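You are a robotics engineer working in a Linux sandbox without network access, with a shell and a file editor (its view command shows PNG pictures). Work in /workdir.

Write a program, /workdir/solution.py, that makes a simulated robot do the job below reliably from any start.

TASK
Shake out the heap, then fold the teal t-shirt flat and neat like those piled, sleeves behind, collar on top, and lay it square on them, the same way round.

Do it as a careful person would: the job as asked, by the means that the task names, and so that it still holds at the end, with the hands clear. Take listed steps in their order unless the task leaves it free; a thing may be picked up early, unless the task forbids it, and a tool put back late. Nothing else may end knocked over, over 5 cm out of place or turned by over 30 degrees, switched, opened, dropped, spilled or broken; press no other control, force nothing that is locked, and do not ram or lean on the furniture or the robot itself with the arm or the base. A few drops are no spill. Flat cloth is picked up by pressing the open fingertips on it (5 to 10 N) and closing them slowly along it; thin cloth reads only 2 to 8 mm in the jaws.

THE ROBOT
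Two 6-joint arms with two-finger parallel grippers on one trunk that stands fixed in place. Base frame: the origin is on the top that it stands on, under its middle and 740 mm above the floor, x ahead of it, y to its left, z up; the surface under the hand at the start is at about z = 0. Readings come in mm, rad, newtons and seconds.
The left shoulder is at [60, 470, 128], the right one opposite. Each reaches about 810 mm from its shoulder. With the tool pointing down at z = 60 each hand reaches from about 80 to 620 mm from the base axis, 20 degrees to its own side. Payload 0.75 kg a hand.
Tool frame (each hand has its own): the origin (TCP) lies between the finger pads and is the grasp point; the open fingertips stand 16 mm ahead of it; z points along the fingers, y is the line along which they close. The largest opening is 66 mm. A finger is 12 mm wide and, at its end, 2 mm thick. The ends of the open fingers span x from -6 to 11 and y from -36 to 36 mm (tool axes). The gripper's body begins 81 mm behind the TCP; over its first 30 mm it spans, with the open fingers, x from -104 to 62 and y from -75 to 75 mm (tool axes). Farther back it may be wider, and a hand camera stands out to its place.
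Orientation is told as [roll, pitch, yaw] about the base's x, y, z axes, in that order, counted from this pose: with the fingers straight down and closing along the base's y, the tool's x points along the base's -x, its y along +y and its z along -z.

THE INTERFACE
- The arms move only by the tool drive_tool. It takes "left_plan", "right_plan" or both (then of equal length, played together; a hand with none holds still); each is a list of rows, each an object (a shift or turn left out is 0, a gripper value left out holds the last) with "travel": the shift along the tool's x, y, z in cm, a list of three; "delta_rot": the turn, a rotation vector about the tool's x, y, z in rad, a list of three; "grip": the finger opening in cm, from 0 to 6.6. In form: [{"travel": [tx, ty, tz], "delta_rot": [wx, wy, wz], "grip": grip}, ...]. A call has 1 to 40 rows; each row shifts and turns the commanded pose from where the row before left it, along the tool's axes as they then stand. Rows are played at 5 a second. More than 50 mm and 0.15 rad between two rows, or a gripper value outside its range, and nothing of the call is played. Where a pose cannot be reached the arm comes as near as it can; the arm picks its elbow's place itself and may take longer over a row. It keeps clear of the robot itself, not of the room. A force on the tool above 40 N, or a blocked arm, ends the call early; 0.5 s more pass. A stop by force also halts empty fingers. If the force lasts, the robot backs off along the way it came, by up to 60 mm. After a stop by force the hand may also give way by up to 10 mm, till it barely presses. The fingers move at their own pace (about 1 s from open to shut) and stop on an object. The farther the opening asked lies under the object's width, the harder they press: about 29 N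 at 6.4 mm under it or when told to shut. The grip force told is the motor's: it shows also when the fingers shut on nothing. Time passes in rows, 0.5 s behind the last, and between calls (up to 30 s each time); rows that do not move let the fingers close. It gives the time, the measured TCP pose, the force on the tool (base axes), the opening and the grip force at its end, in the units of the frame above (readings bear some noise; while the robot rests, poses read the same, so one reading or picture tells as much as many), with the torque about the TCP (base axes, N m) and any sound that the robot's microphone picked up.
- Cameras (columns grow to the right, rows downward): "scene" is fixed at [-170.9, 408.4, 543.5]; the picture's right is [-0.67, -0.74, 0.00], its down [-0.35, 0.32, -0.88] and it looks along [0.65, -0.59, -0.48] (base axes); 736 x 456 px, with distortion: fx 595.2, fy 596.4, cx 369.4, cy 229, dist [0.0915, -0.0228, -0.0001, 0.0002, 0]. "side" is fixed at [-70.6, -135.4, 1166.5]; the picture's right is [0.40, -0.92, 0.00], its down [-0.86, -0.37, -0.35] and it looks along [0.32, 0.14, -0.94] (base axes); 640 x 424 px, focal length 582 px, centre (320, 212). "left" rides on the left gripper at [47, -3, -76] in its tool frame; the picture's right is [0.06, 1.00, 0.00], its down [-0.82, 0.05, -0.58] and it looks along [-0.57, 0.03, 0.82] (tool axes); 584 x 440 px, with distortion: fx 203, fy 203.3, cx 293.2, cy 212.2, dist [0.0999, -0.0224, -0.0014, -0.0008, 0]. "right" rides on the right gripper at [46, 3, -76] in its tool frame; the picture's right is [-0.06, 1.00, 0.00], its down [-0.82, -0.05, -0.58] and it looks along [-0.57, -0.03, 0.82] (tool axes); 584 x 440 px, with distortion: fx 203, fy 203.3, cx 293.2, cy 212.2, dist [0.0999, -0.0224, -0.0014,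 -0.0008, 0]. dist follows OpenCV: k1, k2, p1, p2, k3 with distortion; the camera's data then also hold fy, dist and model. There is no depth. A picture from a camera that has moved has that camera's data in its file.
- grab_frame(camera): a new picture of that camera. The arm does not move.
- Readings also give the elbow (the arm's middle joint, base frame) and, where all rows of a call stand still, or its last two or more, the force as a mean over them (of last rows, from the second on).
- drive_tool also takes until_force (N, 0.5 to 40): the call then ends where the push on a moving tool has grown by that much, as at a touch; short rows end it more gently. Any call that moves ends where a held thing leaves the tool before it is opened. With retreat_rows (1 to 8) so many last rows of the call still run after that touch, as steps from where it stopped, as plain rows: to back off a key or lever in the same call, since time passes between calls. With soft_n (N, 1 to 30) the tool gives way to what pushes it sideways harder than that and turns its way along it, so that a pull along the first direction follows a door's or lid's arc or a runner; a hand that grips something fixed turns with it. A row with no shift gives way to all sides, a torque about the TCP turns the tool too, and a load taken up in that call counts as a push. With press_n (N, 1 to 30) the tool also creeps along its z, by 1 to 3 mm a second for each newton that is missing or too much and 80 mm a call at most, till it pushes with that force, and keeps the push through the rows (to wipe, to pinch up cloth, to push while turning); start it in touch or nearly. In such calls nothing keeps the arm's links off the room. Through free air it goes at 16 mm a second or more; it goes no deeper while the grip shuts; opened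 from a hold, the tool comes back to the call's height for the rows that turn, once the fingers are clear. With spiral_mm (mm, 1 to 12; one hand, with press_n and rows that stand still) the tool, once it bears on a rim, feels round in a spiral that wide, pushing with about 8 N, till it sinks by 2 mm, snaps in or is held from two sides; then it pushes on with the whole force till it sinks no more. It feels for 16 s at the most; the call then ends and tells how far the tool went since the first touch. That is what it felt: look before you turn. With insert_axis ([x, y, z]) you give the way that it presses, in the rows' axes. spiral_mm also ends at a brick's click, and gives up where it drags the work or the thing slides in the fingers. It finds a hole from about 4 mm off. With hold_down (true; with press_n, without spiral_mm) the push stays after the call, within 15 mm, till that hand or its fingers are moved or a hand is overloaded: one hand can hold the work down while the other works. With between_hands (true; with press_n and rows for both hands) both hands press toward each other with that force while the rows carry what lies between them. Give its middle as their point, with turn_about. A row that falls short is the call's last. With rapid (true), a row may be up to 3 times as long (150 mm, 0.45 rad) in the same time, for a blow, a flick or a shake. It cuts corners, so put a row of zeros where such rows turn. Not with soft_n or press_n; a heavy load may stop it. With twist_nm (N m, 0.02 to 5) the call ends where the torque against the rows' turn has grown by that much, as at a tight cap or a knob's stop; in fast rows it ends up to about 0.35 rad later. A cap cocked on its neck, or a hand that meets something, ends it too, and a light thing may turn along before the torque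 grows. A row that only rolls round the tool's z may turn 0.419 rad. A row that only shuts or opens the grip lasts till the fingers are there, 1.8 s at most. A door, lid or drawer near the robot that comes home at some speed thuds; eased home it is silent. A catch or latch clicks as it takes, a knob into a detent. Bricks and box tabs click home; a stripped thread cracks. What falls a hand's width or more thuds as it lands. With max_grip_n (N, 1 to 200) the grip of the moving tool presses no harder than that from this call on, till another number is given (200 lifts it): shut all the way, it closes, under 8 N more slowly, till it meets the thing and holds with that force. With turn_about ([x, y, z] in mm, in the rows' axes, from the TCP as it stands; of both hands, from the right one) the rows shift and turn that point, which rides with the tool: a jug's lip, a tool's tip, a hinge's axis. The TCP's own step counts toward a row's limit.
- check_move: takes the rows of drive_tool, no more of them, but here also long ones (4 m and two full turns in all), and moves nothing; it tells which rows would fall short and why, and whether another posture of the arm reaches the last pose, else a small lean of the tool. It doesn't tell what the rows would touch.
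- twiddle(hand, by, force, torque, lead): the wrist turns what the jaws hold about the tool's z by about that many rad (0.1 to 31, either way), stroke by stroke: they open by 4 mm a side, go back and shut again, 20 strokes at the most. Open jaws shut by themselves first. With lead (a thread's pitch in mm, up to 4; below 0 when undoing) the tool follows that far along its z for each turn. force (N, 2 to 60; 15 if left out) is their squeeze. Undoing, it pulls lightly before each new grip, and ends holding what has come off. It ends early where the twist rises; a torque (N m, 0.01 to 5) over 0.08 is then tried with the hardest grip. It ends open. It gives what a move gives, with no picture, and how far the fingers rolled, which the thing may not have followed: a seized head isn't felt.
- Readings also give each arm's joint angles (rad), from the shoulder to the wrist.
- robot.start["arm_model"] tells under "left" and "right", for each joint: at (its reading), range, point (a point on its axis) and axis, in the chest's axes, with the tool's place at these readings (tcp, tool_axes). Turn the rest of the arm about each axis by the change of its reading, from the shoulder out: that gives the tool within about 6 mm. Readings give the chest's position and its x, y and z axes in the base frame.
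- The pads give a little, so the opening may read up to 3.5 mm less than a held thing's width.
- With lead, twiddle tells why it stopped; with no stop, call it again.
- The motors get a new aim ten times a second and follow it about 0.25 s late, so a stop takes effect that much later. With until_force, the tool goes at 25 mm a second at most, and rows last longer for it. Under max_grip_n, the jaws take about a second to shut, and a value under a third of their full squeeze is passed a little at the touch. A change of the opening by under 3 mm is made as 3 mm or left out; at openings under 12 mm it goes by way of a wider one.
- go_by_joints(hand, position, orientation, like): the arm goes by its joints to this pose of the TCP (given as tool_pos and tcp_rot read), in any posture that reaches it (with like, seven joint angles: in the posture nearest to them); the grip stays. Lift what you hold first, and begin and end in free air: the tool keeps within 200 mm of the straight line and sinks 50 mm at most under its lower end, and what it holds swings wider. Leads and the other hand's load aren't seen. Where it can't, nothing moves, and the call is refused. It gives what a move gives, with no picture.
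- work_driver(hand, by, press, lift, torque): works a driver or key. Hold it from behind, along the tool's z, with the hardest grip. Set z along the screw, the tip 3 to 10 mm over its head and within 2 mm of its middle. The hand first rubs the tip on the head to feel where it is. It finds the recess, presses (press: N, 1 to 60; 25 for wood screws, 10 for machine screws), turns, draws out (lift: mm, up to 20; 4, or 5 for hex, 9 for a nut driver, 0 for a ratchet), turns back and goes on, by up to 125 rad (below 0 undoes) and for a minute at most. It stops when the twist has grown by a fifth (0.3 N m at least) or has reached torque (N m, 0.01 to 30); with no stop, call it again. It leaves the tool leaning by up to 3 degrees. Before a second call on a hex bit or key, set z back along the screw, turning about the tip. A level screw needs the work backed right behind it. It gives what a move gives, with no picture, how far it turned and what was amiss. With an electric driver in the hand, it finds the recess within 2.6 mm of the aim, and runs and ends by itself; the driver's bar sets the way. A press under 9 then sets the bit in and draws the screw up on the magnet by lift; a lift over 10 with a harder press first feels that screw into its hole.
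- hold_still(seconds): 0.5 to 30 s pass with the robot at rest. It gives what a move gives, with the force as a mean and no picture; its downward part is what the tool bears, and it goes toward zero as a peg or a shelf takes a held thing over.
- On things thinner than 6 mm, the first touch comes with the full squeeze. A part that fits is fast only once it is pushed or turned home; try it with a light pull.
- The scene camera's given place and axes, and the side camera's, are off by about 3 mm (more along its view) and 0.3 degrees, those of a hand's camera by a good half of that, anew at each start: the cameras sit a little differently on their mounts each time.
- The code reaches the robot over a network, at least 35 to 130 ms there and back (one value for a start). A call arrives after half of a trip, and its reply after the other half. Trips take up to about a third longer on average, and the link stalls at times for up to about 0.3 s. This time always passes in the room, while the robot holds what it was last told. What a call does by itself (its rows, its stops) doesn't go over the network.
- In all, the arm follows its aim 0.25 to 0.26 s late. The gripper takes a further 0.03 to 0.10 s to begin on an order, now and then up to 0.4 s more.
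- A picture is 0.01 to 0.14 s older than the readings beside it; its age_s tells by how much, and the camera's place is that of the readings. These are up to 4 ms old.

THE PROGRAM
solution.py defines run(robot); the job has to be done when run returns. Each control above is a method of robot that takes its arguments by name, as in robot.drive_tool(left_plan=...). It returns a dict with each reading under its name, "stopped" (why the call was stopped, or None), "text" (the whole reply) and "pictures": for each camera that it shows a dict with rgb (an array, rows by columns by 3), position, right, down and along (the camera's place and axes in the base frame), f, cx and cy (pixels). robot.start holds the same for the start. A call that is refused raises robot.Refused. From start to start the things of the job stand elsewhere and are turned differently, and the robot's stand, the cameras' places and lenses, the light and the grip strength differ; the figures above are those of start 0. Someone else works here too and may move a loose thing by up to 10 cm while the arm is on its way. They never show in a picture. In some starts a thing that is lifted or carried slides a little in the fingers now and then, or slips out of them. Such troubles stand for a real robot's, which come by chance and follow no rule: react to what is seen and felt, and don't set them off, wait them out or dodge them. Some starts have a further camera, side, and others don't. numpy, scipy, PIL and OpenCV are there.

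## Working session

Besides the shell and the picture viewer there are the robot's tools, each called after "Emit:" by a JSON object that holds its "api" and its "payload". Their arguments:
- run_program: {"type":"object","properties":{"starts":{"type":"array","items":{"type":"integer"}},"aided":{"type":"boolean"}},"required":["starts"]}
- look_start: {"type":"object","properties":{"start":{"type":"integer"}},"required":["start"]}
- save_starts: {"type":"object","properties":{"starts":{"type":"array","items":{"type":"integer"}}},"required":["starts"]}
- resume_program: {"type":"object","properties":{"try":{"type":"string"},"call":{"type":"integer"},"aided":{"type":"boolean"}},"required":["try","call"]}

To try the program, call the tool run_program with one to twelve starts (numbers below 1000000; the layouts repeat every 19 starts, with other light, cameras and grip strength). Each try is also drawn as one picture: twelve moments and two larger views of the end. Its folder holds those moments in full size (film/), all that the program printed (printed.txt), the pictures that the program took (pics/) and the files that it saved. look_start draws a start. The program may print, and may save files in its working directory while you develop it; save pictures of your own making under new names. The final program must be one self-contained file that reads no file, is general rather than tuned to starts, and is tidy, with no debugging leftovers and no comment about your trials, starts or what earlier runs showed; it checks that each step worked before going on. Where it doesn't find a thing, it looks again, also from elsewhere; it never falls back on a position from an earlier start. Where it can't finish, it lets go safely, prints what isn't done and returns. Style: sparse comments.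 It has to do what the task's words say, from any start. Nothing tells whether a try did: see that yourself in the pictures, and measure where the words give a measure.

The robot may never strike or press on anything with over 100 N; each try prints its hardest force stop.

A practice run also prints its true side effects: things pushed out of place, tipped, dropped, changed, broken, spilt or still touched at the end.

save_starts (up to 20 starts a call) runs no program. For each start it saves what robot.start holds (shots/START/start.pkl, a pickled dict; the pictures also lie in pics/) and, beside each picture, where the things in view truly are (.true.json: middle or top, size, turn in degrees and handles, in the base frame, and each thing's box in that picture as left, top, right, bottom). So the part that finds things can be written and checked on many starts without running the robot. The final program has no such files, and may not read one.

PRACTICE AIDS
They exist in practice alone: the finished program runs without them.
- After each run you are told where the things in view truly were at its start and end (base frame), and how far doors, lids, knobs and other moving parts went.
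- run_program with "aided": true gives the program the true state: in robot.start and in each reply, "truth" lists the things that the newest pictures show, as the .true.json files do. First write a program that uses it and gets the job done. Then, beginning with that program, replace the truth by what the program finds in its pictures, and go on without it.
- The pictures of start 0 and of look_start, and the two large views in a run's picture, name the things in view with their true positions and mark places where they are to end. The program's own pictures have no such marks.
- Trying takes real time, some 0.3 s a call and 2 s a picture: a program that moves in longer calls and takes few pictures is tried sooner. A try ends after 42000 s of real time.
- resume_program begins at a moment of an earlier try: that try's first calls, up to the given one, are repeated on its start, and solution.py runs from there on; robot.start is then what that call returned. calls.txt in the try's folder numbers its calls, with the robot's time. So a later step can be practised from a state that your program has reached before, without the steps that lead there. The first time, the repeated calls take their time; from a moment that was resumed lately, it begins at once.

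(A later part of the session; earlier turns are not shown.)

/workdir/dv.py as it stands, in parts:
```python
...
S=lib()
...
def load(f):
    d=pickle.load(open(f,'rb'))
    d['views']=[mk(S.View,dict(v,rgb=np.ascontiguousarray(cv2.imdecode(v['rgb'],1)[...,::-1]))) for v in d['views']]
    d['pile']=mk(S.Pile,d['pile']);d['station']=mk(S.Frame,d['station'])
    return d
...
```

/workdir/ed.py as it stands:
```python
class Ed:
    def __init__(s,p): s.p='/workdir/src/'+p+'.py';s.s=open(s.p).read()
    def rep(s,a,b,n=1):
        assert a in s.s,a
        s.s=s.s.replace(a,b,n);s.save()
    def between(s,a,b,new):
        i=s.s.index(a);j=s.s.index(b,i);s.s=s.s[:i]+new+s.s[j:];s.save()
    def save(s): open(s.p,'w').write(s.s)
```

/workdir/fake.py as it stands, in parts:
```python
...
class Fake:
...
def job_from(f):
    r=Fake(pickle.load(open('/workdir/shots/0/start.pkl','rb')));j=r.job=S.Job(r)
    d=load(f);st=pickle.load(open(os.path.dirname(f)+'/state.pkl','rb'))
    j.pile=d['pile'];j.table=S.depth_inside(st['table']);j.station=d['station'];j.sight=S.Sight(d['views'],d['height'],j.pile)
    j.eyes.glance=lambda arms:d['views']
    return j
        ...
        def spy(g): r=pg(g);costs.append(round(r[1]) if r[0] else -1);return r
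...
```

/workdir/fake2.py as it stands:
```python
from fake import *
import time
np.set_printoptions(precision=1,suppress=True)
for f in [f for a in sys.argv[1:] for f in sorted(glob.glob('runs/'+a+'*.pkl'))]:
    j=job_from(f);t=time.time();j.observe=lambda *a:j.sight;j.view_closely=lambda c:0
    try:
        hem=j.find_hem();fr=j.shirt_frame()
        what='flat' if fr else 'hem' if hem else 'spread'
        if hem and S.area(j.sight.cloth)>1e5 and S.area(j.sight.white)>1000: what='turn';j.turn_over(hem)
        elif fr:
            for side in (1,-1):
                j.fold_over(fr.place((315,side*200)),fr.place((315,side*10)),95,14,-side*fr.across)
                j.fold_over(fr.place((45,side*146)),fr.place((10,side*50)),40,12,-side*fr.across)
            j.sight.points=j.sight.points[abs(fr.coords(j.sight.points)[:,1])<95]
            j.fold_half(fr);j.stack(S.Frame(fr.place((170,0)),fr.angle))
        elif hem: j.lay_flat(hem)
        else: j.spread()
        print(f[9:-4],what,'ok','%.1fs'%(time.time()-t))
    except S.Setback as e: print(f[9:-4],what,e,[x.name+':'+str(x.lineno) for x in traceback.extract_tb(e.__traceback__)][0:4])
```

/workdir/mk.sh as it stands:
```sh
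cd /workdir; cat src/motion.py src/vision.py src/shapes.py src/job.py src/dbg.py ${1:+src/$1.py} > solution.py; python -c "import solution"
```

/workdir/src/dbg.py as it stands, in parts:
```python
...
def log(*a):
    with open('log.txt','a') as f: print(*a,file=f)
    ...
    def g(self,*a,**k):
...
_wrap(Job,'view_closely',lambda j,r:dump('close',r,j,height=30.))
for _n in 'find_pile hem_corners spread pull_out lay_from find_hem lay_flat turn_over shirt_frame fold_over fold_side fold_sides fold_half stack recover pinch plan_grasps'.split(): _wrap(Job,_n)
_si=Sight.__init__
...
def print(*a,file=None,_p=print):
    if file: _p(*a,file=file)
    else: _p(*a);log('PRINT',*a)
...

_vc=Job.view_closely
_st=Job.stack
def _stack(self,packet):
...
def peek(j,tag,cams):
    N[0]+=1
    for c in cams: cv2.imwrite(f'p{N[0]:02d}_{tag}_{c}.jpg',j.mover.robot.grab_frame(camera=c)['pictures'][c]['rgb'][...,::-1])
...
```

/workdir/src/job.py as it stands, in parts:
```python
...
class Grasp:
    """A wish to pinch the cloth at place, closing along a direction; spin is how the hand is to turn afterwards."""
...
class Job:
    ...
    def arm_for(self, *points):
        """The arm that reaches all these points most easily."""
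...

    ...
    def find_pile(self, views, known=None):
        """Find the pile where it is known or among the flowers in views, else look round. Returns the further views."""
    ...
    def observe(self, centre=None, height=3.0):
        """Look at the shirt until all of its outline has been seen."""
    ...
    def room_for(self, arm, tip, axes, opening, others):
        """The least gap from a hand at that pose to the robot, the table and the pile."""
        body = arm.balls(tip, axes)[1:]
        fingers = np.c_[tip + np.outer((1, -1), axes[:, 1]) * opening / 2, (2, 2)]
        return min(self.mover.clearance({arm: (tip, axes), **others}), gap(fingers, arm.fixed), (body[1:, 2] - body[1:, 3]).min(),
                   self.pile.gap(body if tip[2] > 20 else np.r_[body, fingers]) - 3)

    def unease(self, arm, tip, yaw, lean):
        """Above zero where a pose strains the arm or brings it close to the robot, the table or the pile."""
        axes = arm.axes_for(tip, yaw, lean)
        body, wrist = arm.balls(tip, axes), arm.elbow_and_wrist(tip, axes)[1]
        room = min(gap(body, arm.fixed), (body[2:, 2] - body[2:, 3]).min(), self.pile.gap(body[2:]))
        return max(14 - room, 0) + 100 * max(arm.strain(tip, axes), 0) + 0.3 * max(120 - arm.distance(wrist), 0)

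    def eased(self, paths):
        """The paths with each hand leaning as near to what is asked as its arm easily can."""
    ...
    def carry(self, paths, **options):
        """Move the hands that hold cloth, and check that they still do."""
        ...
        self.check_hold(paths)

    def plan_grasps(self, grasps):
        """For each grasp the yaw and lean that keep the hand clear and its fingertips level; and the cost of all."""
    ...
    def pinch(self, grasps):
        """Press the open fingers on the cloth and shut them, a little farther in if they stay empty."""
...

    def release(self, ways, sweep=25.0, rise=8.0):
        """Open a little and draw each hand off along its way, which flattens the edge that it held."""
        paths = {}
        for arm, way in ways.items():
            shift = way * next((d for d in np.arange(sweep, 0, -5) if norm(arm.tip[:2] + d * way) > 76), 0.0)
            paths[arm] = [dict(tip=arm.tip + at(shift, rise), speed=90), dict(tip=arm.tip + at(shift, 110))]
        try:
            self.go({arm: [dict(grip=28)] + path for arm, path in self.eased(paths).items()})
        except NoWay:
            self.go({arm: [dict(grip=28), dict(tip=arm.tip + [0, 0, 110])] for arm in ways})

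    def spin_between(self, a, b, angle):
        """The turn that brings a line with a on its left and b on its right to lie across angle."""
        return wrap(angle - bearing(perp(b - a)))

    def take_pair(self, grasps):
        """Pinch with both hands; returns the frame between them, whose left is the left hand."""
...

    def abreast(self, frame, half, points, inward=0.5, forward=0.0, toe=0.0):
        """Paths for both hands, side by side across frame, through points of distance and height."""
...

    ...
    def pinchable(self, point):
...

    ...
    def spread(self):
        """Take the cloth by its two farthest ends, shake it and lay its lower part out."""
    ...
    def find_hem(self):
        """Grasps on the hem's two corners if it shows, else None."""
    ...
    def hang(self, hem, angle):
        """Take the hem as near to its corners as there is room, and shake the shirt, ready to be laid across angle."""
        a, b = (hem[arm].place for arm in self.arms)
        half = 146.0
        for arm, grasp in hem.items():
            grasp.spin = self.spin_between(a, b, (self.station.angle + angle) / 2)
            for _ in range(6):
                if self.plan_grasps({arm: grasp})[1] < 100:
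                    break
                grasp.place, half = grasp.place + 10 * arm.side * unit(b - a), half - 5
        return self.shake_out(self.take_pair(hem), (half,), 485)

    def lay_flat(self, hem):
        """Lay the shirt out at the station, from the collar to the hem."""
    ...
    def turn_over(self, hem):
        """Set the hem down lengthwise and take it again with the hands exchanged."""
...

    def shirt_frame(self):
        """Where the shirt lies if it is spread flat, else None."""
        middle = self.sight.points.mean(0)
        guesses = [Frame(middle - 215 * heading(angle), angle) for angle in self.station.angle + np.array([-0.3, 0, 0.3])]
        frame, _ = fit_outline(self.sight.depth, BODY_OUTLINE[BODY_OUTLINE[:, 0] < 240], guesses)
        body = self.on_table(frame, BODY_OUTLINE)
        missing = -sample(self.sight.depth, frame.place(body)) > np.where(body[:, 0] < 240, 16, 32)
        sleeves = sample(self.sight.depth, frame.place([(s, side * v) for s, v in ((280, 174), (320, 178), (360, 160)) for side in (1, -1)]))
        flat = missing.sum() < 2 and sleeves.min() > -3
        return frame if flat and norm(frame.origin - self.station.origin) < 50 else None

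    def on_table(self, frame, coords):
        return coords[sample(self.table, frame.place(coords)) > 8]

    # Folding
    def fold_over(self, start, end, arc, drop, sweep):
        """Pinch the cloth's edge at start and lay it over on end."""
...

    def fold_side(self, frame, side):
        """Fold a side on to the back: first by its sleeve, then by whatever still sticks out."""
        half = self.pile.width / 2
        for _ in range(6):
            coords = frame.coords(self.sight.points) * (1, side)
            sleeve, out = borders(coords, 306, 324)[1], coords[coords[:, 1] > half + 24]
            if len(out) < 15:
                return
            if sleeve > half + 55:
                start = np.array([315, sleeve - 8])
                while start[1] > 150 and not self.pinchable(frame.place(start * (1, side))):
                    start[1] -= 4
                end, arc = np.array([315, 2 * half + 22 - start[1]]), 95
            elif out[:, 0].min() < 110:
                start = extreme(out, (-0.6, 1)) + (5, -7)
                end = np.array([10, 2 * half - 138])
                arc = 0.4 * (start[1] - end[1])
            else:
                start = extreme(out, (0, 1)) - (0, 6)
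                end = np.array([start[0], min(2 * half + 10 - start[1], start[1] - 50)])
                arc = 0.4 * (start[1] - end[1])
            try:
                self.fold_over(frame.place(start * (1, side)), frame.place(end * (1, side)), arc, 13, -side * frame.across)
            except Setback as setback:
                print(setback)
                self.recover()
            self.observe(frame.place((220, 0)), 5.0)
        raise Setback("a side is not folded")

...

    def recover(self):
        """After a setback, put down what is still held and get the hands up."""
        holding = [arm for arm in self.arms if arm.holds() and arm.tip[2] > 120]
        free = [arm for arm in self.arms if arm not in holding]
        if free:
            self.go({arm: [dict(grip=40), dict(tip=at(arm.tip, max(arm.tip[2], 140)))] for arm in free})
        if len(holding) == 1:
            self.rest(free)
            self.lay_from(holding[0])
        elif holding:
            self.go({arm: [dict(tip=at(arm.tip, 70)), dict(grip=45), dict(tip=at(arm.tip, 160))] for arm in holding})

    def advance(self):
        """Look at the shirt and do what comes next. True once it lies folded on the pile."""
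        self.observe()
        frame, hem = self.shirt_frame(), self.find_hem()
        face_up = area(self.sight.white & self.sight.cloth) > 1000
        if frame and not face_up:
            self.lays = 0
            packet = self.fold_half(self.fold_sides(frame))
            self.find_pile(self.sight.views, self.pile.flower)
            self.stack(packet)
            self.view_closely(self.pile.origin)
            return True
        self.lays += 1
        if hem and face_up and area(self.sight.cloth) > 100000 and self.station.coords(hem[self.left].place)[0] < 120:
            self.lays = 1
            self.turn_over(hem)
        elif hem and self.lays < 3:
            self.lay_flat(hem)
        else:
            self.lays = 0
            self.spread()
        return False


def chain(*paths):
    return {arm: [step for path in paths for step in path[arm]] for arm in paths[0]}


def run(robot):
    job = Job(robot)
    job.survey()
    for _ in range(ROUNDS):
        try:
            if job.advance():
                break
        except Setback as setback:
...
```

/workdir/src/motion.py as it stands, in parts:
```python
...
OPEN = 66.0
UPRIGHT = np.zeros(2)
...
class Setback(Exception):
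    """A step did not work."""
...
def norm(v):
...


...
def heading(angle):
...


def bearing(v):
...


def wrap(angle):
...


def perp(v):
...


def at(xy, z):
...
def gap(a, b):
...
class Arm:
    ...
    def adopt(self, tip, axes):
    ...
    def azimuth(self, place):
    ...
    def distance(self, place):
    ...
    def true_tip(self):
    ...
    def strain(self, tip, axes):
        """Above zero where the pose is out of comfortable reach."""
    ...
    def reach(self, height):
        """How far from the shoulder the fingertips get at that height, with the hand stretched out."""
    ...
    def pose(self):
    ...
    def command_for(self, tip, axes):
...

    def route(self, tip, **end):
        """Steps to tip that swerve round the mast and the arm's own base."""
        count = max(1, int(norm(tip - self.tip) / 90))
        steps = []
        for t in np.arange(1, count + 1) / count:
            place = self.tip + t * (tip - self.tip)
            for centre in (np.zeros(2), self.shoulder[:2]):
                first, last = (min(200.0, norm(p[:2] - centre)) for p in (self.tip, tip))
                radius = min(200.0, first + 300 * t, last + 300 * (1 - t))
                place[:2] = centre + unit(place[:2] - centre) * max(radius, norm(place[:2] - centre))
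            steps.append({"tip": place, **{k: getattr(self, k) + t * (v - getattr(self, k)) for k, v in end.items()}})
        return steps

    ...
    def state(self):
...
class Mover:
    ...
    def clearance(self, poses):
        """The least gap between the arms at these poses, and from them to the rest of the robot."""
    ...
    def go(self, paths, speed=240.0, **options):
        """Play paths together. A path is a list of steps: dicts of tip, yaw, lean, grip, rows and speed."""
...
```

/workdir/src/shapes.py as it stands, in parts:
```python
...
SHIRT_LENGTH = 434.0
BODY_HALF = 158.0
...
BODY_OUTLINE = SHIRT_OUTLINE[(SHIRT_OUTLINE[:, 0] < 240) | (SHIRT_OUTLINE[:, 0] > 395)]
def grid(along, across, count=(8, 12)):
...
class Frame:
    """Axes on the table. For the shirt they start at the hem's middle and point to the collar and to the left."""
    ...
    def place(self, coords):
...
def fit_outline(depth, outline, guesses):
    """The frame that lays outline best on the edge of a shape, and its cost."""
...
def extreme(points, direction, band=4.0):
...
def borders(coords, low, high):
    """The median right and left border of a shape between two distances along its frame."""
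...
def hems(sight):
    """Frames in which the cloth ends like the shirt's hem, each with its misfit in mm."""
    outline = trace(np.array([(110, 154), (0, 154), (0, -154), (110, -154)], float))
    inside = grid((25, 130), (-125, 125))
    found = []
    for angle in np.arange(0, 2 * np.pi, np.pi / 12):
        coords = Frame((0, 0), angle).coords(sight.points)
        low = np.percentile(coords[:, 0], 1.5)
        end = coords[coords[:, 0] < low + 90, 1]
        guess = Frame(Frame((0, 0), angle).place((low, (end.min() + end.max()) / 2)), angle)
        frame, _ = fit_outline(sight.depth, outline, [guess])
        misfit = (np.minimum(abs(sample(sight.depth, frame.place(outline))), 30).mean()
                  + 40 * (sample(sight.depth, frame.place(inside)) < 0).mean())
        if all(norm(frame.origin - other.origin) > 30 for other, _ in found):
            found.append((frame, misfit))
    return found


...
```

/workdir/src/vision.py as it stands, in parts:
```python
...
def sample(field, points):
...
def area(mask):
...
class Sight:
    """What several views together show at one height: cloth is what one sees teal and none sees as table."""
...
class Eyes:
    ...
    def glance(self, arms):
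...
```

```bash
cd /workdir && cp -r src old/src_021 && cat > /tmp/e.py <<'EOF'
import sys;sys.path.insert(0,'/workdir')
from ed import Ed
e=Ed('motion')
e.rep('''    def route(self, tip, **end):''','''    def mast_gap(self, tip, axes, opening):
        """How far the fingertips stay from the zone round the mast's foot that the robot keeps them out of."""
        tip, axes = self.command_for(tip, axes)
        return min(norm((tip + axes @ (x, y * opening / 2, 0))[:2]) for x in (-6, 6) for y in (-1, 1)) - 68

    def route(self, tip, **end):''')
e=Ed('shapes')
e.rep('''    inside = grid((25, 130), (-125, 125))
''','''    inside, outside = grid((25, 130), (-125, 125)), grid((15, 60), (-190, 190), (4, 2))
''')
e.rep('''                  + 40 * (sample(sight.depth, frame.place(inside)) < 0).mean())''','''                  + 40 * (sample(sight.depth, frame.place(inside)) < 0).mean()
                  + 10 * (sample(sight.depth, frame.place(outside)) > 0).mean())''')
e=Ed('job')
e.rep('''        return min(self.mover.clearance({arm: (tip, axes), **others}), gap(fingers, arm.fixed), (body[1:, 2] - body[1:, 3]).min(),
                   self.pile.gap(body if tip[2] > 20 else np.r_[body, fingers]) - 3)''','''        return min(self.mover.clearance({arm: (tip, axes), **others}), gap(fingers, arm.fixed),
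                   arm.mast_gap(tip, axes, opening), (body[1:, 2] - body[1:, 3]).min(),
                   self.pile.gap(body if tip[2] > 20 else np.r_[body, fingers]) - 3)''')
e.rep('''        return max(14 - room, 0) + 100 * max(arm.strain(tip, axes), 0) + 0.3 * max(120 - arm.distance(wrist), 0)''','''        return (max(14 - room, 0) + 100 * max(arm.strain(tip, axes), 0) + 0.3 * max(120 - arm.distance(wrist), 0)
                + 60 * max(abs(arm.azimuth(wrist)) - 2.75, 0))''')
e.between('''    def release(self, ways''','''    def spin_between''','''    def release(self, ways, sweep=25.0, rise=8.0):
        """Open a little and draw each hand off along its way, which flattens the edge that it held."""
        paths = {}
        for arm, way in ways.items():
            free = (d for d in np.arange(sweep, 0, -5) if arm.mast_gap(arm.tip + at(d * way, 0), arm.pose()[1], 28) > -3)
            shift = way * next(free, 0.0)
            paths[arm] = [dict(tip=arm.tip + at(shift, rise), speed=90), dict(tip=arm.tip + at(shift, 110))]
        try:
            self.go({arm: [dict(grip=28)] + path for arm, path in self.eased(paths).items()})
        except Setback:
            self.go({arm: [dict(grip=28), dict(tip=at(arm.tip, 150))] for arm in ways})

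''')
e.rep('''            for _ in range(6):
                if self.plan_grasps({arm: grasp})[1] < 100:''','''            for _ in range(12):
                if self.plan_grasps({arm: grasp})[1] < 110:''')
e.between('''    def shirt_frame(self):''','''    def on_table''','''    def shirt_frame(self):
        """Where the shirt lies if its body is spread flat, else None."""
        middle = self.sight.points.mean(0)
        guesses = [Frame(middle - 215 * heading(angle), angle) for angle in self.station.angle + np.array([-0.3, 0, 0.3])]
        frame, _ = fit_outline(self.sight.depth, BODY_OUTLINE[BODY_OUTLINE[:, 0] < 240], guesses)
        body = self.on_table(frame, np.r_[BODY_OUTLINE, grid((280, 340), (-160, 160), (3, 2))])
        missing = -sample(self.sight.depth, frame.place(body)) > np.where(body[:, 0] < 240, 16, 32)
        return frame if missing.sum() < 2 and norm(frame.origin - self.station.origin) < 50 else None

    def sleeves_out(self, frame):
        sleeves = [(s, side * v) for s, v in ((280, 170), (320, 174), (360, 155)) for side in (1, -1)]
        return (sample(self.sight.depth, frame.place(self.on_table(frame, np.array(sleeves)))) > -3).all()

''')
e.between('''    def fold_side(self, frame, side):''','''    def recover(self):''','''    def fold_side(self, frame, side, opposite):
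        """Fold a side on to the back: first by its sleeve, then by whatever still sticks out."""
        half = self.pile.width / 2
        for attempt in range(7):
            # The hem end slides when a side is pulled; the opposite edge tells by how much.
            slide = np.clip(borders(frame.coords(self.sight.points) * (1, side), 30, 90)[0] + opposite, -30, 30)
            hem = frame.place((0, side * slide))
            frame = Frame(hem, bearing(frame.place((330, 0)) - hem))
            coords = frame.coords(self.sight.points) * (1, side)
            sleeve, out = borders(coords, 306, 324)[1], coords[coords[:, 1] > half + 24]
            if len(out) < 15:
                return frame
            if sleeve > half + 40:
                start = np.array([315, sleeve - 8])
                while start[1] > 150 and not self.pinchable(frame.place(start * (1, side))):
                    start[1] -= 4
                end = np.array([315, 2 * half + 20 - start[1]])
                arc = min(95, 0.55 * (start[1] - end[1]))
            elif out[:, 0].min() < 110:
                start = extreme(out, (-0.6, 1)) + (5, -7)
                end = np.array([14, 2 * half - 140])
                arc = 0.4 * (start[1] - end[1])
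            else:
                start = extreme(out, (0, 1)) - (0, 6)
                end = np.array([start[0], min(2 * half + 10 - start[1], start[1] - 50)])
                arc = 0.4 * (start[1] - end[1])
            if attempt == 6:
                break
            try:
                self.fold_over(frame.place(start * (1, side)), frame.place(end * (1, side)), arc, 13, -side * frame.across)
            except Setback as setback:
                print(setback)
                self.recover()
            self.observe(frame.place((220, 0)), 5.0)
        raise Setback("a side is not folded")

    def fold_sides(self, frame):
        """Fold both sides with their sleeves on to the back."""
        half = self.pile.width / 2
        frame = self.fold_side(frame, 1, BODY_HALF)
        excess = borders(frame.coords(self.sight.points), 260, 380)[1] - half
        frame = Frame(frame.origin, frame.angle + 0.6 * excess / 330)
        return self.fold_side(frame, -1, half)

    def strip_frame(self, frame):
        """Where the shirt lies, at about frame, with its sides folded."""
        coords = frame.coords(self.sight.points)
        low, high = (frame.place((s, borders(coords, s - 50, s + 50).mean())) for s in (80, 330))
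        strip = Frame(low, bearing(high - low))
        coords = strip.coords(self.sight.points)
        if np.ptp(coords[:, 0]) < 360 or np.ptp(coords[:, 1]) > self.pile.width + 55:
            raise Setback("the sides have come undone")
        return Frame(strip.place((borders(coords[:, ::-1], -70, 70)[0], 0)), strip.angle)

    def end_grasp(self, strip, arm):
        """A grasp on the strip's hem end, moved to its corner where the mast is in the way."""
        coords = strip.coords(self.sight.points)
        edge = borders(coords, 15, 50)[int(arm.side > 0)]
        for inset, slant, opening in ((24, 0, 45), (18, 0.3, 40), (13, 0.55, 40), (8, 0.8, 40), (7, 1.2, 36)):
            v, closing = edge - inset * arm.side, heading(strip.angle - arm.side * slant)
            spot = strip.place((borders(coords[:, ::-1], v - 9, v + 9)[0] + 4 + 7 * slant, v))
            grasp = Grasp(spot, closing, -0.5 * arm.side * perp(closing), opening, leeway=0.2)
            if self.plan_grasps({arm: grasp})[1] < 50:
                break
        return grasp

    def fold_half(self, strip):
        """Fold the hem up to the collar; returns the packet's frame, from the middle of its fold to the collar."""
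        grasps = {arm: self.end_grasp(strip, arm) for arm in self.arms}
        grips = [strip.coords(grasps[arm].place)[1] for arm in self.arms]
        half = min((grips[0] - grips[1]) / 2, 76)
        offset = np.mean(grips) - borders(strip.coords(self.sight.points), 15, 50).mean()
        self.take_pair(grasps)

        def beside(points, forward=0.0):
            return self.abreast(Frame(strip.place((0, offset)), strip.angle), half, points, 0.5, forward)

        collar = SHIRT_LENGTH - 10
        while collar > 310 and (sample(self.table, strip.place((collar, 0))) < 15 or
                                any(arm.distance(strip.place((collar - 48, half * arm.side))) > 675 for arm in self.arms)):
            collar -= 5
        # Lifting the hem steeply draws the collar in, to where it lies on the table and within reach.
        lift = 158 + 1.15 * (378 - collar)
        top = collar - 245
        self.carry(beside([(25, 60), (45, lift), ((45 + top) / 2, max(lift, 145)), (top, 170)]), speed=150)
        coords = strip.coords(Sight(self.eyes.glance(self.arms), 4.0, self.pile).points)
        coords = coords[(abs(coords[:, 1]) < 130) & (coords[:, 0] > collar - 140)]
        if len(coords) > 500 and abs(coords[:, 0].max() - collar) < 65:
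            collar = np.mean([extreme(coords[coords[:, 1] * side > 20], (1, 0))[0] + 2 for side in (1, -1)])
            strip = Frame(strip.place((0, np.clip(borders(coords, collar - 85, collar - 35).mean(), -20, 20))), strip.angle)
        end = collar - 2 * self.pile.length + 392
        self.carry(chain(beside([(end - 115, 155), (end - 50, 100)], -0.15), beside([(end - 12, 50), (end, 28)], -0.3)),
                   speed=170)
        self.release({arm: strip.along for arm in self.arms})
        coords = strip.coords(self.observe(strip.place((collar - 110, 0)), 12.0).points)
        fold = borders(coords[:, ::-1], -50, 50)[0]
        low, high = (strip.place((fold + s, borders(coords, fold + s - 25, fold + s + 25).mean())) for s in (40, 150))
        angle = (bearing(high - low) + strip.angle) / 2
        return Frame(low - 40 * heading(angle), angle)

    def stack(self, packet):
        """Lift the packet by its fold and lay it face up on the pile."""
        pile = self.pile
        end = pile.length / 2 - 44
        spot = packet.place((23, 0))
        arm = self.arm_for(spot, pile.place((end, 0)), pile.place((-end, 0)))
        drift = arm.azimuth(pile.place((end, 0))) - arm.azimuth(spot)
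        spin = drift + wrap(pile.angle - packet.angle - drift)
        # A deep pinch raises a ridge that keeps the hanging packet flat.
        self.pinch({arm: Grasp(spot, packet.along, opening=OPEN, spin=spin - drift, leeway=0.0)})
        self.carry({arm: [dict(tip=at(packet.place((s, 0)), z)) for s, z in self.lift]}, speed=150)
        path = [dict(tip=at(pile.place((end + s, 0)), pile.height + z), lean=-k * pile.along) for s, z, k in self.descent]
        self.carry({arm: arm.route(path[0]["tip"], yaw=arm.yaw + spin, lean=UPRIGHT) + [dict(rows=3)]}, speed=150)
        self.spy("hang", arm)
        self.carry({arm: path[1:]}, speed=120)
        self.spy("down", arm)
        self.release({arm: pile.along}, 30)

    lift = [(30, 75), (55, 130), (85, 180), (130, 290)]
    descent = [(-230, 260, 0), (-230, 185, 0), (-185, 175, 0), (-125, 140, 0.1), (-70, 90, 0.3), (-25, 40, 0.6), (0, 16, 0.6)]

''')
e.between('''    def advance(self):''','''def chain''','''    def advance(self):
        """Look at the shirt and do what comes next. True once it lies folded on the pile."""
        self.observe()
        frame, hem = self.shirt_frame(), self.find_hem()
        face_up = area(self.sight.white & self.sight.cloth) > 1000
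        if frame and not face_up and (self.sleeves_out(frame) or self.lays > 1 or not hem):
            self.lays = 0
            frame = self.fold_sides(frame)
            for attempt in range(3):
                strip = self.strip_frame(frame)
                try:
                    packet = self.fold_half(strip)
                    break
                except Setback as setback:
                    if attempt == 2:
                        raise
                    print(setback)
                    self.recover()
                    self.observe(frame.place((220, 0)), 5.0)
            self.find_pile(self.sight.views, self.pile.flower)
            self.stack(packet)
            return True
        self.lays += 1
        if hem and face_up and area(self.sight.cloth) > 100000 and self.station.coords(hem[self.left].place)[0] < 120:
            self.lays = 1
            self.turn_over(hem)
        elif hem and self.lays < 5:
            self.lay_flat(hem)
        else:
            self.lays = 0
            self.spread()
        return False


''')
e=Ed('dbg')
e.rep("fold_sides fold_half stack","fold_sides strip_frame sleeves_out fold_half stack")
e.rep("_vc=Job.view_closely\n",'''def _spy(self,tag,arm):
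    o=self.left if arm is self.right else self.right
    log('  spy',tag,arm.name,'lean',arm.lean,'z axis',arm.reading[1][:,2]*10,'x axis',arm.reading[1][:,0]*10,'along',self.pile.along*10,'tip',self.pile.coords(arm.true_tip()[:2]))
    peek(self,tag,['scene','side'] if self.eyes.overhead else ['scene'])
Job.spy=_spy
''')
EOF
python /tmp/e.py && ./mk.sh && sed -i 's/j.fold_half(fr);/j.fold_half(j.strip_frame(fr));/; s/j.view_closely=lambda c:0/j.view_closely=lambda c:0;j.spy=lambda *a:0/' fake2.py && python fake2.py '021_start*/0[456]_look' 2>&1 | tail -40
cat > fake3.py <<'EOF'
from fake import *
import re
np.set_printoptions(precision=1,suppress=True)
for r in [f for a in sys.argv[1:] for f in sorted(glob.glob('runs/'+a))]:
    last=None
    for l in open(r+'/log.txt'):
        if l.startswith('  dump') and ' look ' in l: last=int(l.split()[1])
        if l.startswith('> fold_half'):
            n=[float(x) for x in re.findall(r'-?\d+\.?\d*',l.split('Frame')[1])];fr=S.Frame(n[:2],np.radians(n[2]))
            j=job_from(f'{r}/{last:02d}_look.pkl');j.observe=lambda *a:j.sight;j.spy=lambda *a:0
            for a,(e,m) in zip(j.arms,pickle.load(open(r+'/state.pkl','rb'))['arms']): a.errors=e;a.adopt(a.true_tip(),a.reading[1])
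            try:
                st=j.strip_frame(fr);gs={a:j.end_grasp(st,a) for a in j.arms}
                print(r,[(st.coords(g.place),round(S.bearing(g.closing)-st.angle,2),g.opening) for g in gs.values()],round(j.plan_grasps(gs)[1]),end=' ')
                j.fold_half(st);print('ok')
            except S.Setback as e: print(r,e,[x.name+':'+str(x.lineno) for x in traceback.extract_tb(e.__traceback__)][0:4])
EOF
python fake3.py '021_start*'
```

```text
start0/04_look hem ok 0.9s
start0/05_look flat ok 6.0s
start0/06_look flat ok 3.7s
start1/04_look hem ok 1.0s
start1/05_look flat ok 3.8s
start1/06_look hem ok 1.1s
start10/04_look hem ok 0.9s
start10/05_look flat ok 3.4s
start10/06_look flat ok 3.3s
start12/04_look hem ok 1.2s
start12/05_look flat ok 3.5s
start12/06_look hem ok 0.9s
start13/04_look hem ok 1.0s
start13/05_look flat ok 3.6s
start13/06_look flat ok 7.7s
start15/04_look hem ok 1.2s
start15/05_look turn ok 1.8s
start15/06_look hem ok 0.8s
start16/04_look hem ok 1.0s
start16/05_look flat ok 8.3s
start16/06_look hem ok 1.0s
start2/04_look hem ok 1.0s
start2/05_look flat ok 5.4s
start2/06_look flat ok 3.5s
start3/04_look hem ok 1.1s
start3/05_look flat ok 3.5s
start3/06_look flat ok 3.4s
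start4/04_look hem ok 1.1s
start4/05_look turn ok 1.7s
start4/06_look hem ok 1.0s
start5/04_look hem ok 0.8s
start5/05_look flat ok 3.4s
start5/06_look hem ok 1.0s
start7/04_look hem ok 0.9s
start7/05_look flat ok 3.3s
start7/06_look hem ok 0.9s
runs/021_start0 [(array([ 0.2, 45. ]), 0.0, 45), (array([  8.8, -60. ]), 0.3, 40)] 80 ok
runs/021_start1 [(array([ 6.1, 67.9]), 0.0, 45), (array([  4.9, -79.2]), 0.3, 40)] 37 ok
runs/021_start10 [(array([ 8.7, 58.5]), 0.0, 45), (array([  2.1, -60.6]), 0.0, 45)] 27 ok
runs/021_start12 [(array([ 0.5, 55.6]), 0.0, 45), (array([ 11.2, -78.2]), 0.8, 40)] 41 ok
runs/021_start13 [(array([ 2.2, 56. ]), 0.0, 45), (array([  5.5, -69.8]), 0.0, 45)] 9 ok
runs/021_start15 [(array([ 6.1, 64.5]), -0.55, 40), (array([  5.1, -70.5]), 0.0, 45)] 27 ok
runs/021_start16 [(array([ 2.9, 48.7]), 0.0, 45), (array([  2.7, -65.1]), 0.3, 40)] 70 ok
runs/021_start2 [(array([-0.8, 52.2]), 0.0, 45), (array([ 12. , -70.4]), 0.3, 40)] 38 ok
runs/021_start5 [(array([-4.6, 48. ]), -0.0, 45), (array([ 10.6, -55.8]), 0.3, 40)] 63 ok
runs/021_start7 [(array([-0.2, 57.7]), 0.0, 45), (array([ 12.3, -75.6]), 0.55, 40)] 39 ok
```

Emit:
{"api": "run_program", "payload": {"starts": [38,39,41,42,43,44,45,47,48,51,53,55]}}

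```text
start 38: the program ran to its end; ended at 302 s after 201 calls; force stops 0; side effects: none; picture: runs/024_start38/film.png
truly, at the start (base frame, mm): teal t-shirt middle [247.0, 31.0, 32.0], its own corners (two of the hem, then the upper outer ends) [[301.0, -27.0, 1.0], [249.0, 24.0, 1.0], [292.0, 132.0, 1.0], [223.0, -60.0, 1.0]], the middle of its top edge [212.0, 110.0, 5.0], 21% lying open; folded teal t-shirt middle [506.0, 256.0, 31.0], turned 69.0 degrees; folded teal t-shirt middle [508.0, 253.0, 10.0], turned 67.0 degrees
truly, at the end (base frame, mm): teal t-shirt middle [525.0, 246.0, 58.0], its own corners (two of the hem, then the upper outer ends) [[413.0, 246.0, 48.0], [477.0, 313.0, 51.0], [542.0, 239.0, 47.0], [463.0, 211.0, 67.0]], the middle of its top edge [434.0, 315.0, 43.0], 27% lying open; folded teal t-shirt middle [506.0, 256.0, 31.0], turned 69.0 degrees; folded teal t-shirt middle [508.0, 253.0, 10.0], turned 67.0 degrees

start 39: the program ran to its end; ended at 265 s after 178 calls; force stops 0; side effects: none; picture: runs/024_start39/film.png
truly, at the start (base frame, mm): teal t-shirt middle [254.0, -69.0, 32.0], its own corners (two of the hem, then the upper outer ends) [[315.0, -119.0, 1.0], [256.0, -76.0, 1.0], [284.0, 37.0, 1.0], [242.0, -163.0, 1.0]], the middle of its top edge [207.0, 4.0, 5.0], 20% lying open; folded teal t-shirt middle [520.0, 136.0, 31.0], turned 43.0 degrees; folded teal t-shirt middle [521.0, 134.0, 10.0], turned 41.0 degrees
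truly, at the end (base frame, mm): teal t-shirt middle [545.0, 113.0, 55.0], its own corners (two of the hem, then the upper outer ends) [[428.0, 139.0, 50.0], [543.0, 187.0, 44.0], [555.0, 105.0, 56.0], [569.0, 144.0, 57.0]], the middle of its top edge [455.0, 206.0, 46.0], 29% lying open; folded teal t-shirt middle [520.0, 136.0, 31.0], turned 43.0 degrees

start 41: the program crashed; ended at 124 s after 85 calls; force stops 0; side effects: daisy tee is still touched; picture: runs/024_start41/film.png
truly, at the start (base frame, mm): teal t-shirt middle [241.0, -95.0, 32.0], its own corners (two of the hem, then the upper outer ends) [[298.0, -150.0, 1.0], [243.0, -103.0, 1.0], [279.0, 8.0, 1.0], [222.0, -188.0, 1.0]], the middle of its top edge [200.0, -19.0, 5.0], 21% lying open
truly, at the end (base frame, mm): teal t-shirt middle [250.0, -152.0, 12.0], its own corners (two of the hem, then the upper outer ends) [[21.0, -128.0, 32.0], [198.0, 9.0, 11.0], [434.0, -115.0, 17.0], [203.0, -324.0, 10.0]], the middle of its top edge [376.0, -248.0, 2.0], 66% lying open; folded teal t-shirt middle [422.0, 89.0, 31.0], turned 20.0 degrees; folded teal t-shirt middle [417.0, 82.0, 10.0], turned 18.0 degrees
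ine 999, in carry
    self.go(self.eased(paths), **options)
    ~~~~~~~^^^^^^^^^^^^^^^^^^^^^^^^^^^^^^
  File "solution.py", line 1552, in _go2
    try: return _go(self,paths,*a,**k)
                ~~~^^^^^^^^^^^^^^^^^^^
  File "solution.py", line 308, in go
    return self.go({arm: [{**path[0], **(path[1:] or [{}])[0]}] + path[2:] for arm, path in rest.items()},
           ~~~~~~~^^^^^^^^^^^^^^^^^^^^^^^^^^^^^^^^^^^^^^^^^^^^^^^^^^^^^^^^^^^^^^^^^^^^^^^^^^^^^^^^^^^^^^^^
                   speed, **options)
                   ^^^^^^^^^^^^^^^^^
  File "solution.py", line 1552, in _go2
    try: return _go(self,paths,*a,**k)
                ~~~^^^^^^^^^^^^^^^^^^^
  File "solution.py", line 312, in go
    raise Setback(why.split(";")[0])
<run_path>.Setback: out of reach, approached as far as the arm can: row 1 (row 1: the arm would meet the robot's body

During handling of the above exception, another exception occurred:

Traceback (most recent call last):
  File "solution.py", line 1563, in run
    try: (globals().get('experiment') or _run)(Spy(robot))
         ~~~~~~~~~~~~~~~~~~~~~~~~~~~~~~~~~~~~~^^^^^^^^^^^^
  File "solution.py", line 1487, in run
    job.recover()
    ~~~~~~~~~~~^^
  File "solution.py", line 1519, in g
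    try: r=f(self,*a,**k)
           ~^^^^^^^^^^^^^
  File "solution.py", line 1433, in recover
    self.go({arm: [dict(grip=40), dict(tip=at(arm.tip, max(arm.tip[2], 140)))] for arm in free})
    ~~~~~~~^^^^^^^^^^^^^^^^^^^^^^^^^^^^^^^^^^^^^^^^^^^^^^^^^^^^^^^^^^^^^^^^^^^^^^^^^^^^^^^^^^^^^
  File "solution.py", line 1552, in _go2
    try: return _go(self,paths,*a,**k)
                ~~~^^^^^^^^^^^^^^^^^^^
  File "solution.py", line 308, in go
    return self.go({arm: [{**path[0], **(path[1:] or [{}])[0]}] + path[2:] for arm, path in rest.items()},
           ~~~~~~~^^^^^^^^^^^^^^^^^^^^^^^^^^^^^^^^^^^^^^^^^^^^^^^^^^^^^^^^^^^^^^^^^^^^^^^^^^^^^^^^^^^^^^^^
  File "solution.py", line 1552, in _go2
    try: return _go(self,paths,*a,**k)
                ~~~^^^^^^^^^^^^^^^^^^^
  File "solution.py", line 312, in go
    raise Setback(why.split(";")[0])
<run_path>.Setback: out of reach, approached as far as the arm can: row 1 (row 1: the arm would meet the robot's body

start 42: the program ran to its end; ended at 405 s after 234 calls; force stops 0; side effects: none; picture: runs/024_start42/film.png
truly, at the start (base frame, mm): teal t-shirt middle [248.0, -155.0, 32.0], its own corners (two of the hem, then the upper outer ends) [[174.0, -127.0, 1.0], [244.0, -149.0, 1.0], [254.0, -265.0, 1.0], [229.0, -62.0, 1.0]], the middle of its top edge [316.0, -209.0, 5.0], 20% lying open; folded teal t-shirt middle [301.0, -481.0, 31.0], turned -92.0 degrees; folded teal t-shirt middle [299.0, -481.0, 10.0], turned -95.0 degrees
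truly, at the end (base frame, mm): teal t-shirt middle [298.0, -481.0, 59.0], its own corners (two of the hem, then the upper outer ends) [[398.0, -430.0, 57.0], [414.0, -542.0, 34.0], [313.0, -488.0, 65.0], [301.0, -460.0, 68.0]], the middle of its top edge [392.0, -483.0, 61.0], 27% lying open; folded teal t-shirt middle [301.0, -481.0, 31.0], turned -92.0 degrees; folded teal t-shirt middle [299.0, -481.0, 10.0], turned -95.0 degrees

start 43: the program ran to its end; ended at 321 s after 216 calls; force stops 0; side effects: none; picture: runs/024_start43/film.png
truly, at the start (base frame, mm): teal t-shirt middle [288.0, -16.0, 32.0], its own corners (two of the hem, then the upper outer ends) [[359.0, 21.0, 1.0], [296.0, -16.0, 1.0], [203.0, 54.0, 1.0], [369.0, -64.0, 1.0]], the middle of its top edge [202.0, -29.0, 5.0], 21% lying open; folded teal t-shirt middle [273.0, 273.0, 31.0], turned 104.0 degrees; folded teal t-shirt middle [274.0, 264.0, 10.0], turned 102.0 degrees
truly, at the end (base frame, mm): teal t-shirt middle [276.0, 274.0, 59.0], its own corners (two of the hem, then the upper outer ends) [[204.0, 226.0, 47.0], [195.0, 291.0, 52.0], [271.0, 238.0, 68.0], [291.0, 260.0, 59.0]], the middle of its top edge [166.0, 230.0, 44.0], 25% lying open; folded teal t-shirt middle [273.0, 273.0, 31.0], turned 104.0 degrees; folded teal t-shirt middle [274.0, 264.0, 10.0], turned 102.0 degrees

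start 44: the program ran to its end; ended at 339 s after 241 calls; force stops 0; side effects: none; picture: runs/024_start44/film.png
truly, at the start (base frame, mm): teal t-shirt middle [168.0, -85.0, 32.0], its own corners (two of the hem, then the upper outer ends) [[228.0, -137.0, 1.0], [171.0, -93.0, 1.0], [201.0, 20.0, 1.0], [154.0, -179.0, 1.0]], the middle of its top edge [124.0, -11.0, 5.0], 21% lying open; folded teal t-shirt middle [308.0, 139.0, 31.0], turned 28.0 degrees; folded teal t-shirt middle [306.0, 134.0, 10.0], turned 25.0 degrees
truly, at the end (base frame, mm): teal t-shirt middle [157.0, -93.0, 12.0], its own corners (two of the hem, then the upper outer ends) [[6.0, -270.0, 2.0], [179.0, -231.0, 6.0], [140.0, 83.0, 2.0], [263.0, -197.0, 1.0]], the middle of its top edge [219.0, 53.0, 2.0], 48% lying open; folded teal t-shirt middle [308.0, 139.0, 31.0], turned 28.0 degrees; folded teal t-shirt middle [306.0, 134.0, 10.0], turned 25.0 degrees
a hand has no cloth
a hand has no cloth

start 45: the program ran to its end; ended at 345 s after 211 calls; force stops 0; side effects: none; picture: runs/024_start45/film.png
truly, at the start (base frame, mm): teal t-shirt middle [239.0, -13.0, 32.0], its own corners (two of the hem, then the upper outer ends) [[305.0, -57.0, 1.0], [242.0, -20.0, 1.0], [258.0, 95.0, 1.0], [237.0, -108.0, 1.0]], the middle of its top edge [185.0, 55.0, 5.0], 21% lying open; folded teal t-shirt middle [485.0, 283.0, 31.0], turned 42.0 degrees; folded teal t-shirt middle [486.0, 281.0, 10.0], turned 40.0 degrees
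truly, at the end (base frame, mm): teal t-shirt middle [480.0, 294.0, 58.0], its own corners (two of the hem, then the upper outer ends) [[385.0, 335.0, 36.0], [479.0, 378.0, 51.0], [464.0, 278.0, 62.0], [355.0, 320.0, 40.0]], the middle of its top edge [411.0, 352.0, 26.0], 27% lying open; folded teal t-shirt middle [499.0, 270.0, 31.0], turned 42.0 degrees; folded teal t-shirt middle [500.0, 269.0, 10.0], turned 40.0 degrees

start 47: the program ran to its end; ended at 420 s after 278 calls; force stops 0; side effects: daisy tee is still touched; picture: runs/024_start47/film.png
truly, at the start (base frame, mm): teal t-shirt middle [280.0, 44.0, 32.0], its own corners (two of the hem, then the upper outer ends) [[307.0, 118.0, 1.0], [286.0, 49.0, 1.0], [170.0, 37.0, 1.0], [372.0, 64.0, 1.0]], the middle of its top edge [226.0, -24.0, 5.0], 20% lying open; folded teal t-shirt middle [50.0, 224.0, 31.0], turned 145.0 degrees; folded teal t-shirt middle [57.0, 218.0, 10.0], turned 143.0 degrees
truly, at the end (base frame, mm): teal t-shirt middle [45.0, 237.0, 56.0], its own corners (two of the hem, then the upper outer ends) [[29.0, 132.0, 59.0], [-28.0, 218.0, 46.0], [19.0, 266.0, 52.0], [44.0, 163.0, 58.0]], the middle of its top edge [-47.0, 156.0, 43.0], 27% lying open; folded teal t-shirt middle [44.0, 221.0, 31.0], turned 142.0 degrees; folded teal t-shirt middle [55.0, 217.0, 10.0], turned 142.0 degrees

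start 48: the program ran to its end; ended at 285 s after 184 calls; force stops 0; side effects: none; picture: runs/024_start48/film.png
truly, at the start (base frame, mm): teal t-shirt middle [248.0, 14.0, 32.0], its own corners (two of the hem, then the upper outer ends) [[325.0, -2.0, 1.0], [253.0, 8.0, 1.0], [225.0, 122.0, 1.0], [282.0, -74.0, 1.0]], the middle of its top edge [172.0, 57.0, 5.0], 20% lying open; folded teal t-shirt middle [359.0, 337.0, 31.0], turned 98.0 degrees; folded teal t-shirt middle [359.0, 329.0, 10.0], turned 95.0 degrees
truly, at the end (base frame, mm): teal t-shirt middle [375.0, 338.0, 58.0], its own corners (two of the hem, then the upper outer ends) [[290.0, 261.0, 53.0], [293.0, 369.0, 54.0], [378.0, 393.0, 63.0], [387.0, 327.0, 55.0]], the middle of its top edge [258.0, 327.0, 43.0], 26% lying open; folded teal t-shirt middle [359.0, 337.0, 31.0], turned 98.0 degrees; folded teal t-shirt middle [359.0, 329.0, 10.0], turned 95.0 degrees

start 51: the program ran to its end; ended at 315 s after 202 calls; force stops 0; side effects: none; picture: runs/024_start51/film.png
truly, at the start (base frame, mm): teal t-shirt middle [150.0, -70.0, 32.0], its own corners (two of the hem, then the upper outer ends) [[215.0, -116.0, 1.0], [153.0, -78.0, 1.0], [173.0, 37.0, 1.0], [145.0, -165.0, 1.0]], the middle of its top edge [99.0, -1.0, 5.0], 20% lying open; folded teal t-shirt middle [333.0, 121.0, 31.0], turned 59.0 degrees; folded teal t-shirt middle [328.0, 114.0, 10.0], turned 56.0 degrees
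truly, at the end (base frame, mm): teal t-shirt middle [325.0, 126.0, 54.0], its own corners (two of the hem, then the upper outer ends) [[218.0, 172.0, 37.0], [320.0, 185.0, 43.0], [375.0, 131.0, 46.0], [146.0, 123.0, 1.0]], the middle of its top edge [247.0, 193.0, 53.0], 31% lying open; folded teal t-shirt middle [333.0, 121.0, 31.0], turned 59.0 degrees; folded teal t-shirt middle [328.0, 114.0, 10.0], turned 56.0 degrees

start 53: the program ran to its end; ended at 403 s after 238 calls; force stops 0; side effects: none; picture: runs/024_start53/film.png
truly, at the start (base frame, mm): teal t-shirt middle [223.0, 113.0, 32.0], its own corners (two of the hem, then the upper outer ends) [[263.0, 182.0, 1.0], [230.0, 117.0, 1.0], [114.0, 126.0, 1.0], [318.0, 117.0, 1.0]], the middle of its top edge [158.0, 56.0, 5.0], 21% lying open
truly, at the end (base frame, mm): teal t-shirt middle [-127.0, 275.0, 60.0], its own corners (two of the hem, then the upper outer ends) [[-107.0, 191.0, 43.0], [-162.0, 233.0, 44.0], [-157.0, 220.0, 64.0], [-118.0, 230.0, 63.0]], the middle of its top edge [-170.0, 163.0, 43.0], 27% lying open

start 55: the program ran to its end; ended at 492 s after 320 calls; force stops 0; side effects: none; picture: runs/024_start55/film.png
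truly, at the start (base frame, mm): teal t-shirt middle [150.0, -70.0, 32.0], its own corners (two of the hem, then the upper outer ends) [[196.0, -134.0, 1.0], [150.0, -77.0, 1.0], [206.0, 25.0, 1.0], [114.0, -157.0, 1.0]], the middle of its top edge [124.0, 13.0, 5.0], 21% lying open; folded teal t-shirt middle [425.0, 170.0, 31.0], turned 51.0 degrees; folded teal t-shirt middle [420.0, 166.0, 10.0], turned 48.0 degrees
truly, at the end (base frame, mm): teal t-shirt middle [135.0, -86.0, 15.0], its own corners (two of the hem, then the upper outer ends) [[224.0, 136.0, 9.0], [241.0, -33.0, 1.0], [46.0, -219.0, 13.0], [218.0, -104.0, 8.0]], the middle of its top edge [35.0, -223.0, 2.0], 41% lying open; folded teal t-shirt middle [425.0, 170.0, 31.0], turned 51.0 degrees; folded teal t-shirt middle [420.0, 166.0, 10.0], turned 48.0 degrees
a side is not folded
```

```bash
cd /workdir && python pv.py 1.3 '024_start3[89]' '024_start4[235]' && cp v/a.png v/b.png && python pv.py 1.3 '024_start4[78]' '024_start5*'
```

```text
multiprocessing.pool.RemoteTraceback: 
"""
Traceback (most recent call last):
  File "/workdir/pv.py", line 23, in one
    for v in (vs[0],vs[1],[v for v in d['views'] if v.focal[0]>400][-1]):
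                          ~~~~~~~~~~~~~~~~~~~~~~~~~~~~~~~~~~~~~~~~~^^^^
IndexError: list index out of range
"""

The above exception was the direct cause of the following exception:

Traceback (most recent call last):
  File "/workdir/pv.py", line 29, in <module>
    sheet([i for i in Pool(2).map(one,rs) if i is not None],int(os.environ.get('COLS',1)))
                      ~~~~~~~~~~~^^^^^^^^
IndexError: list index out of range
```

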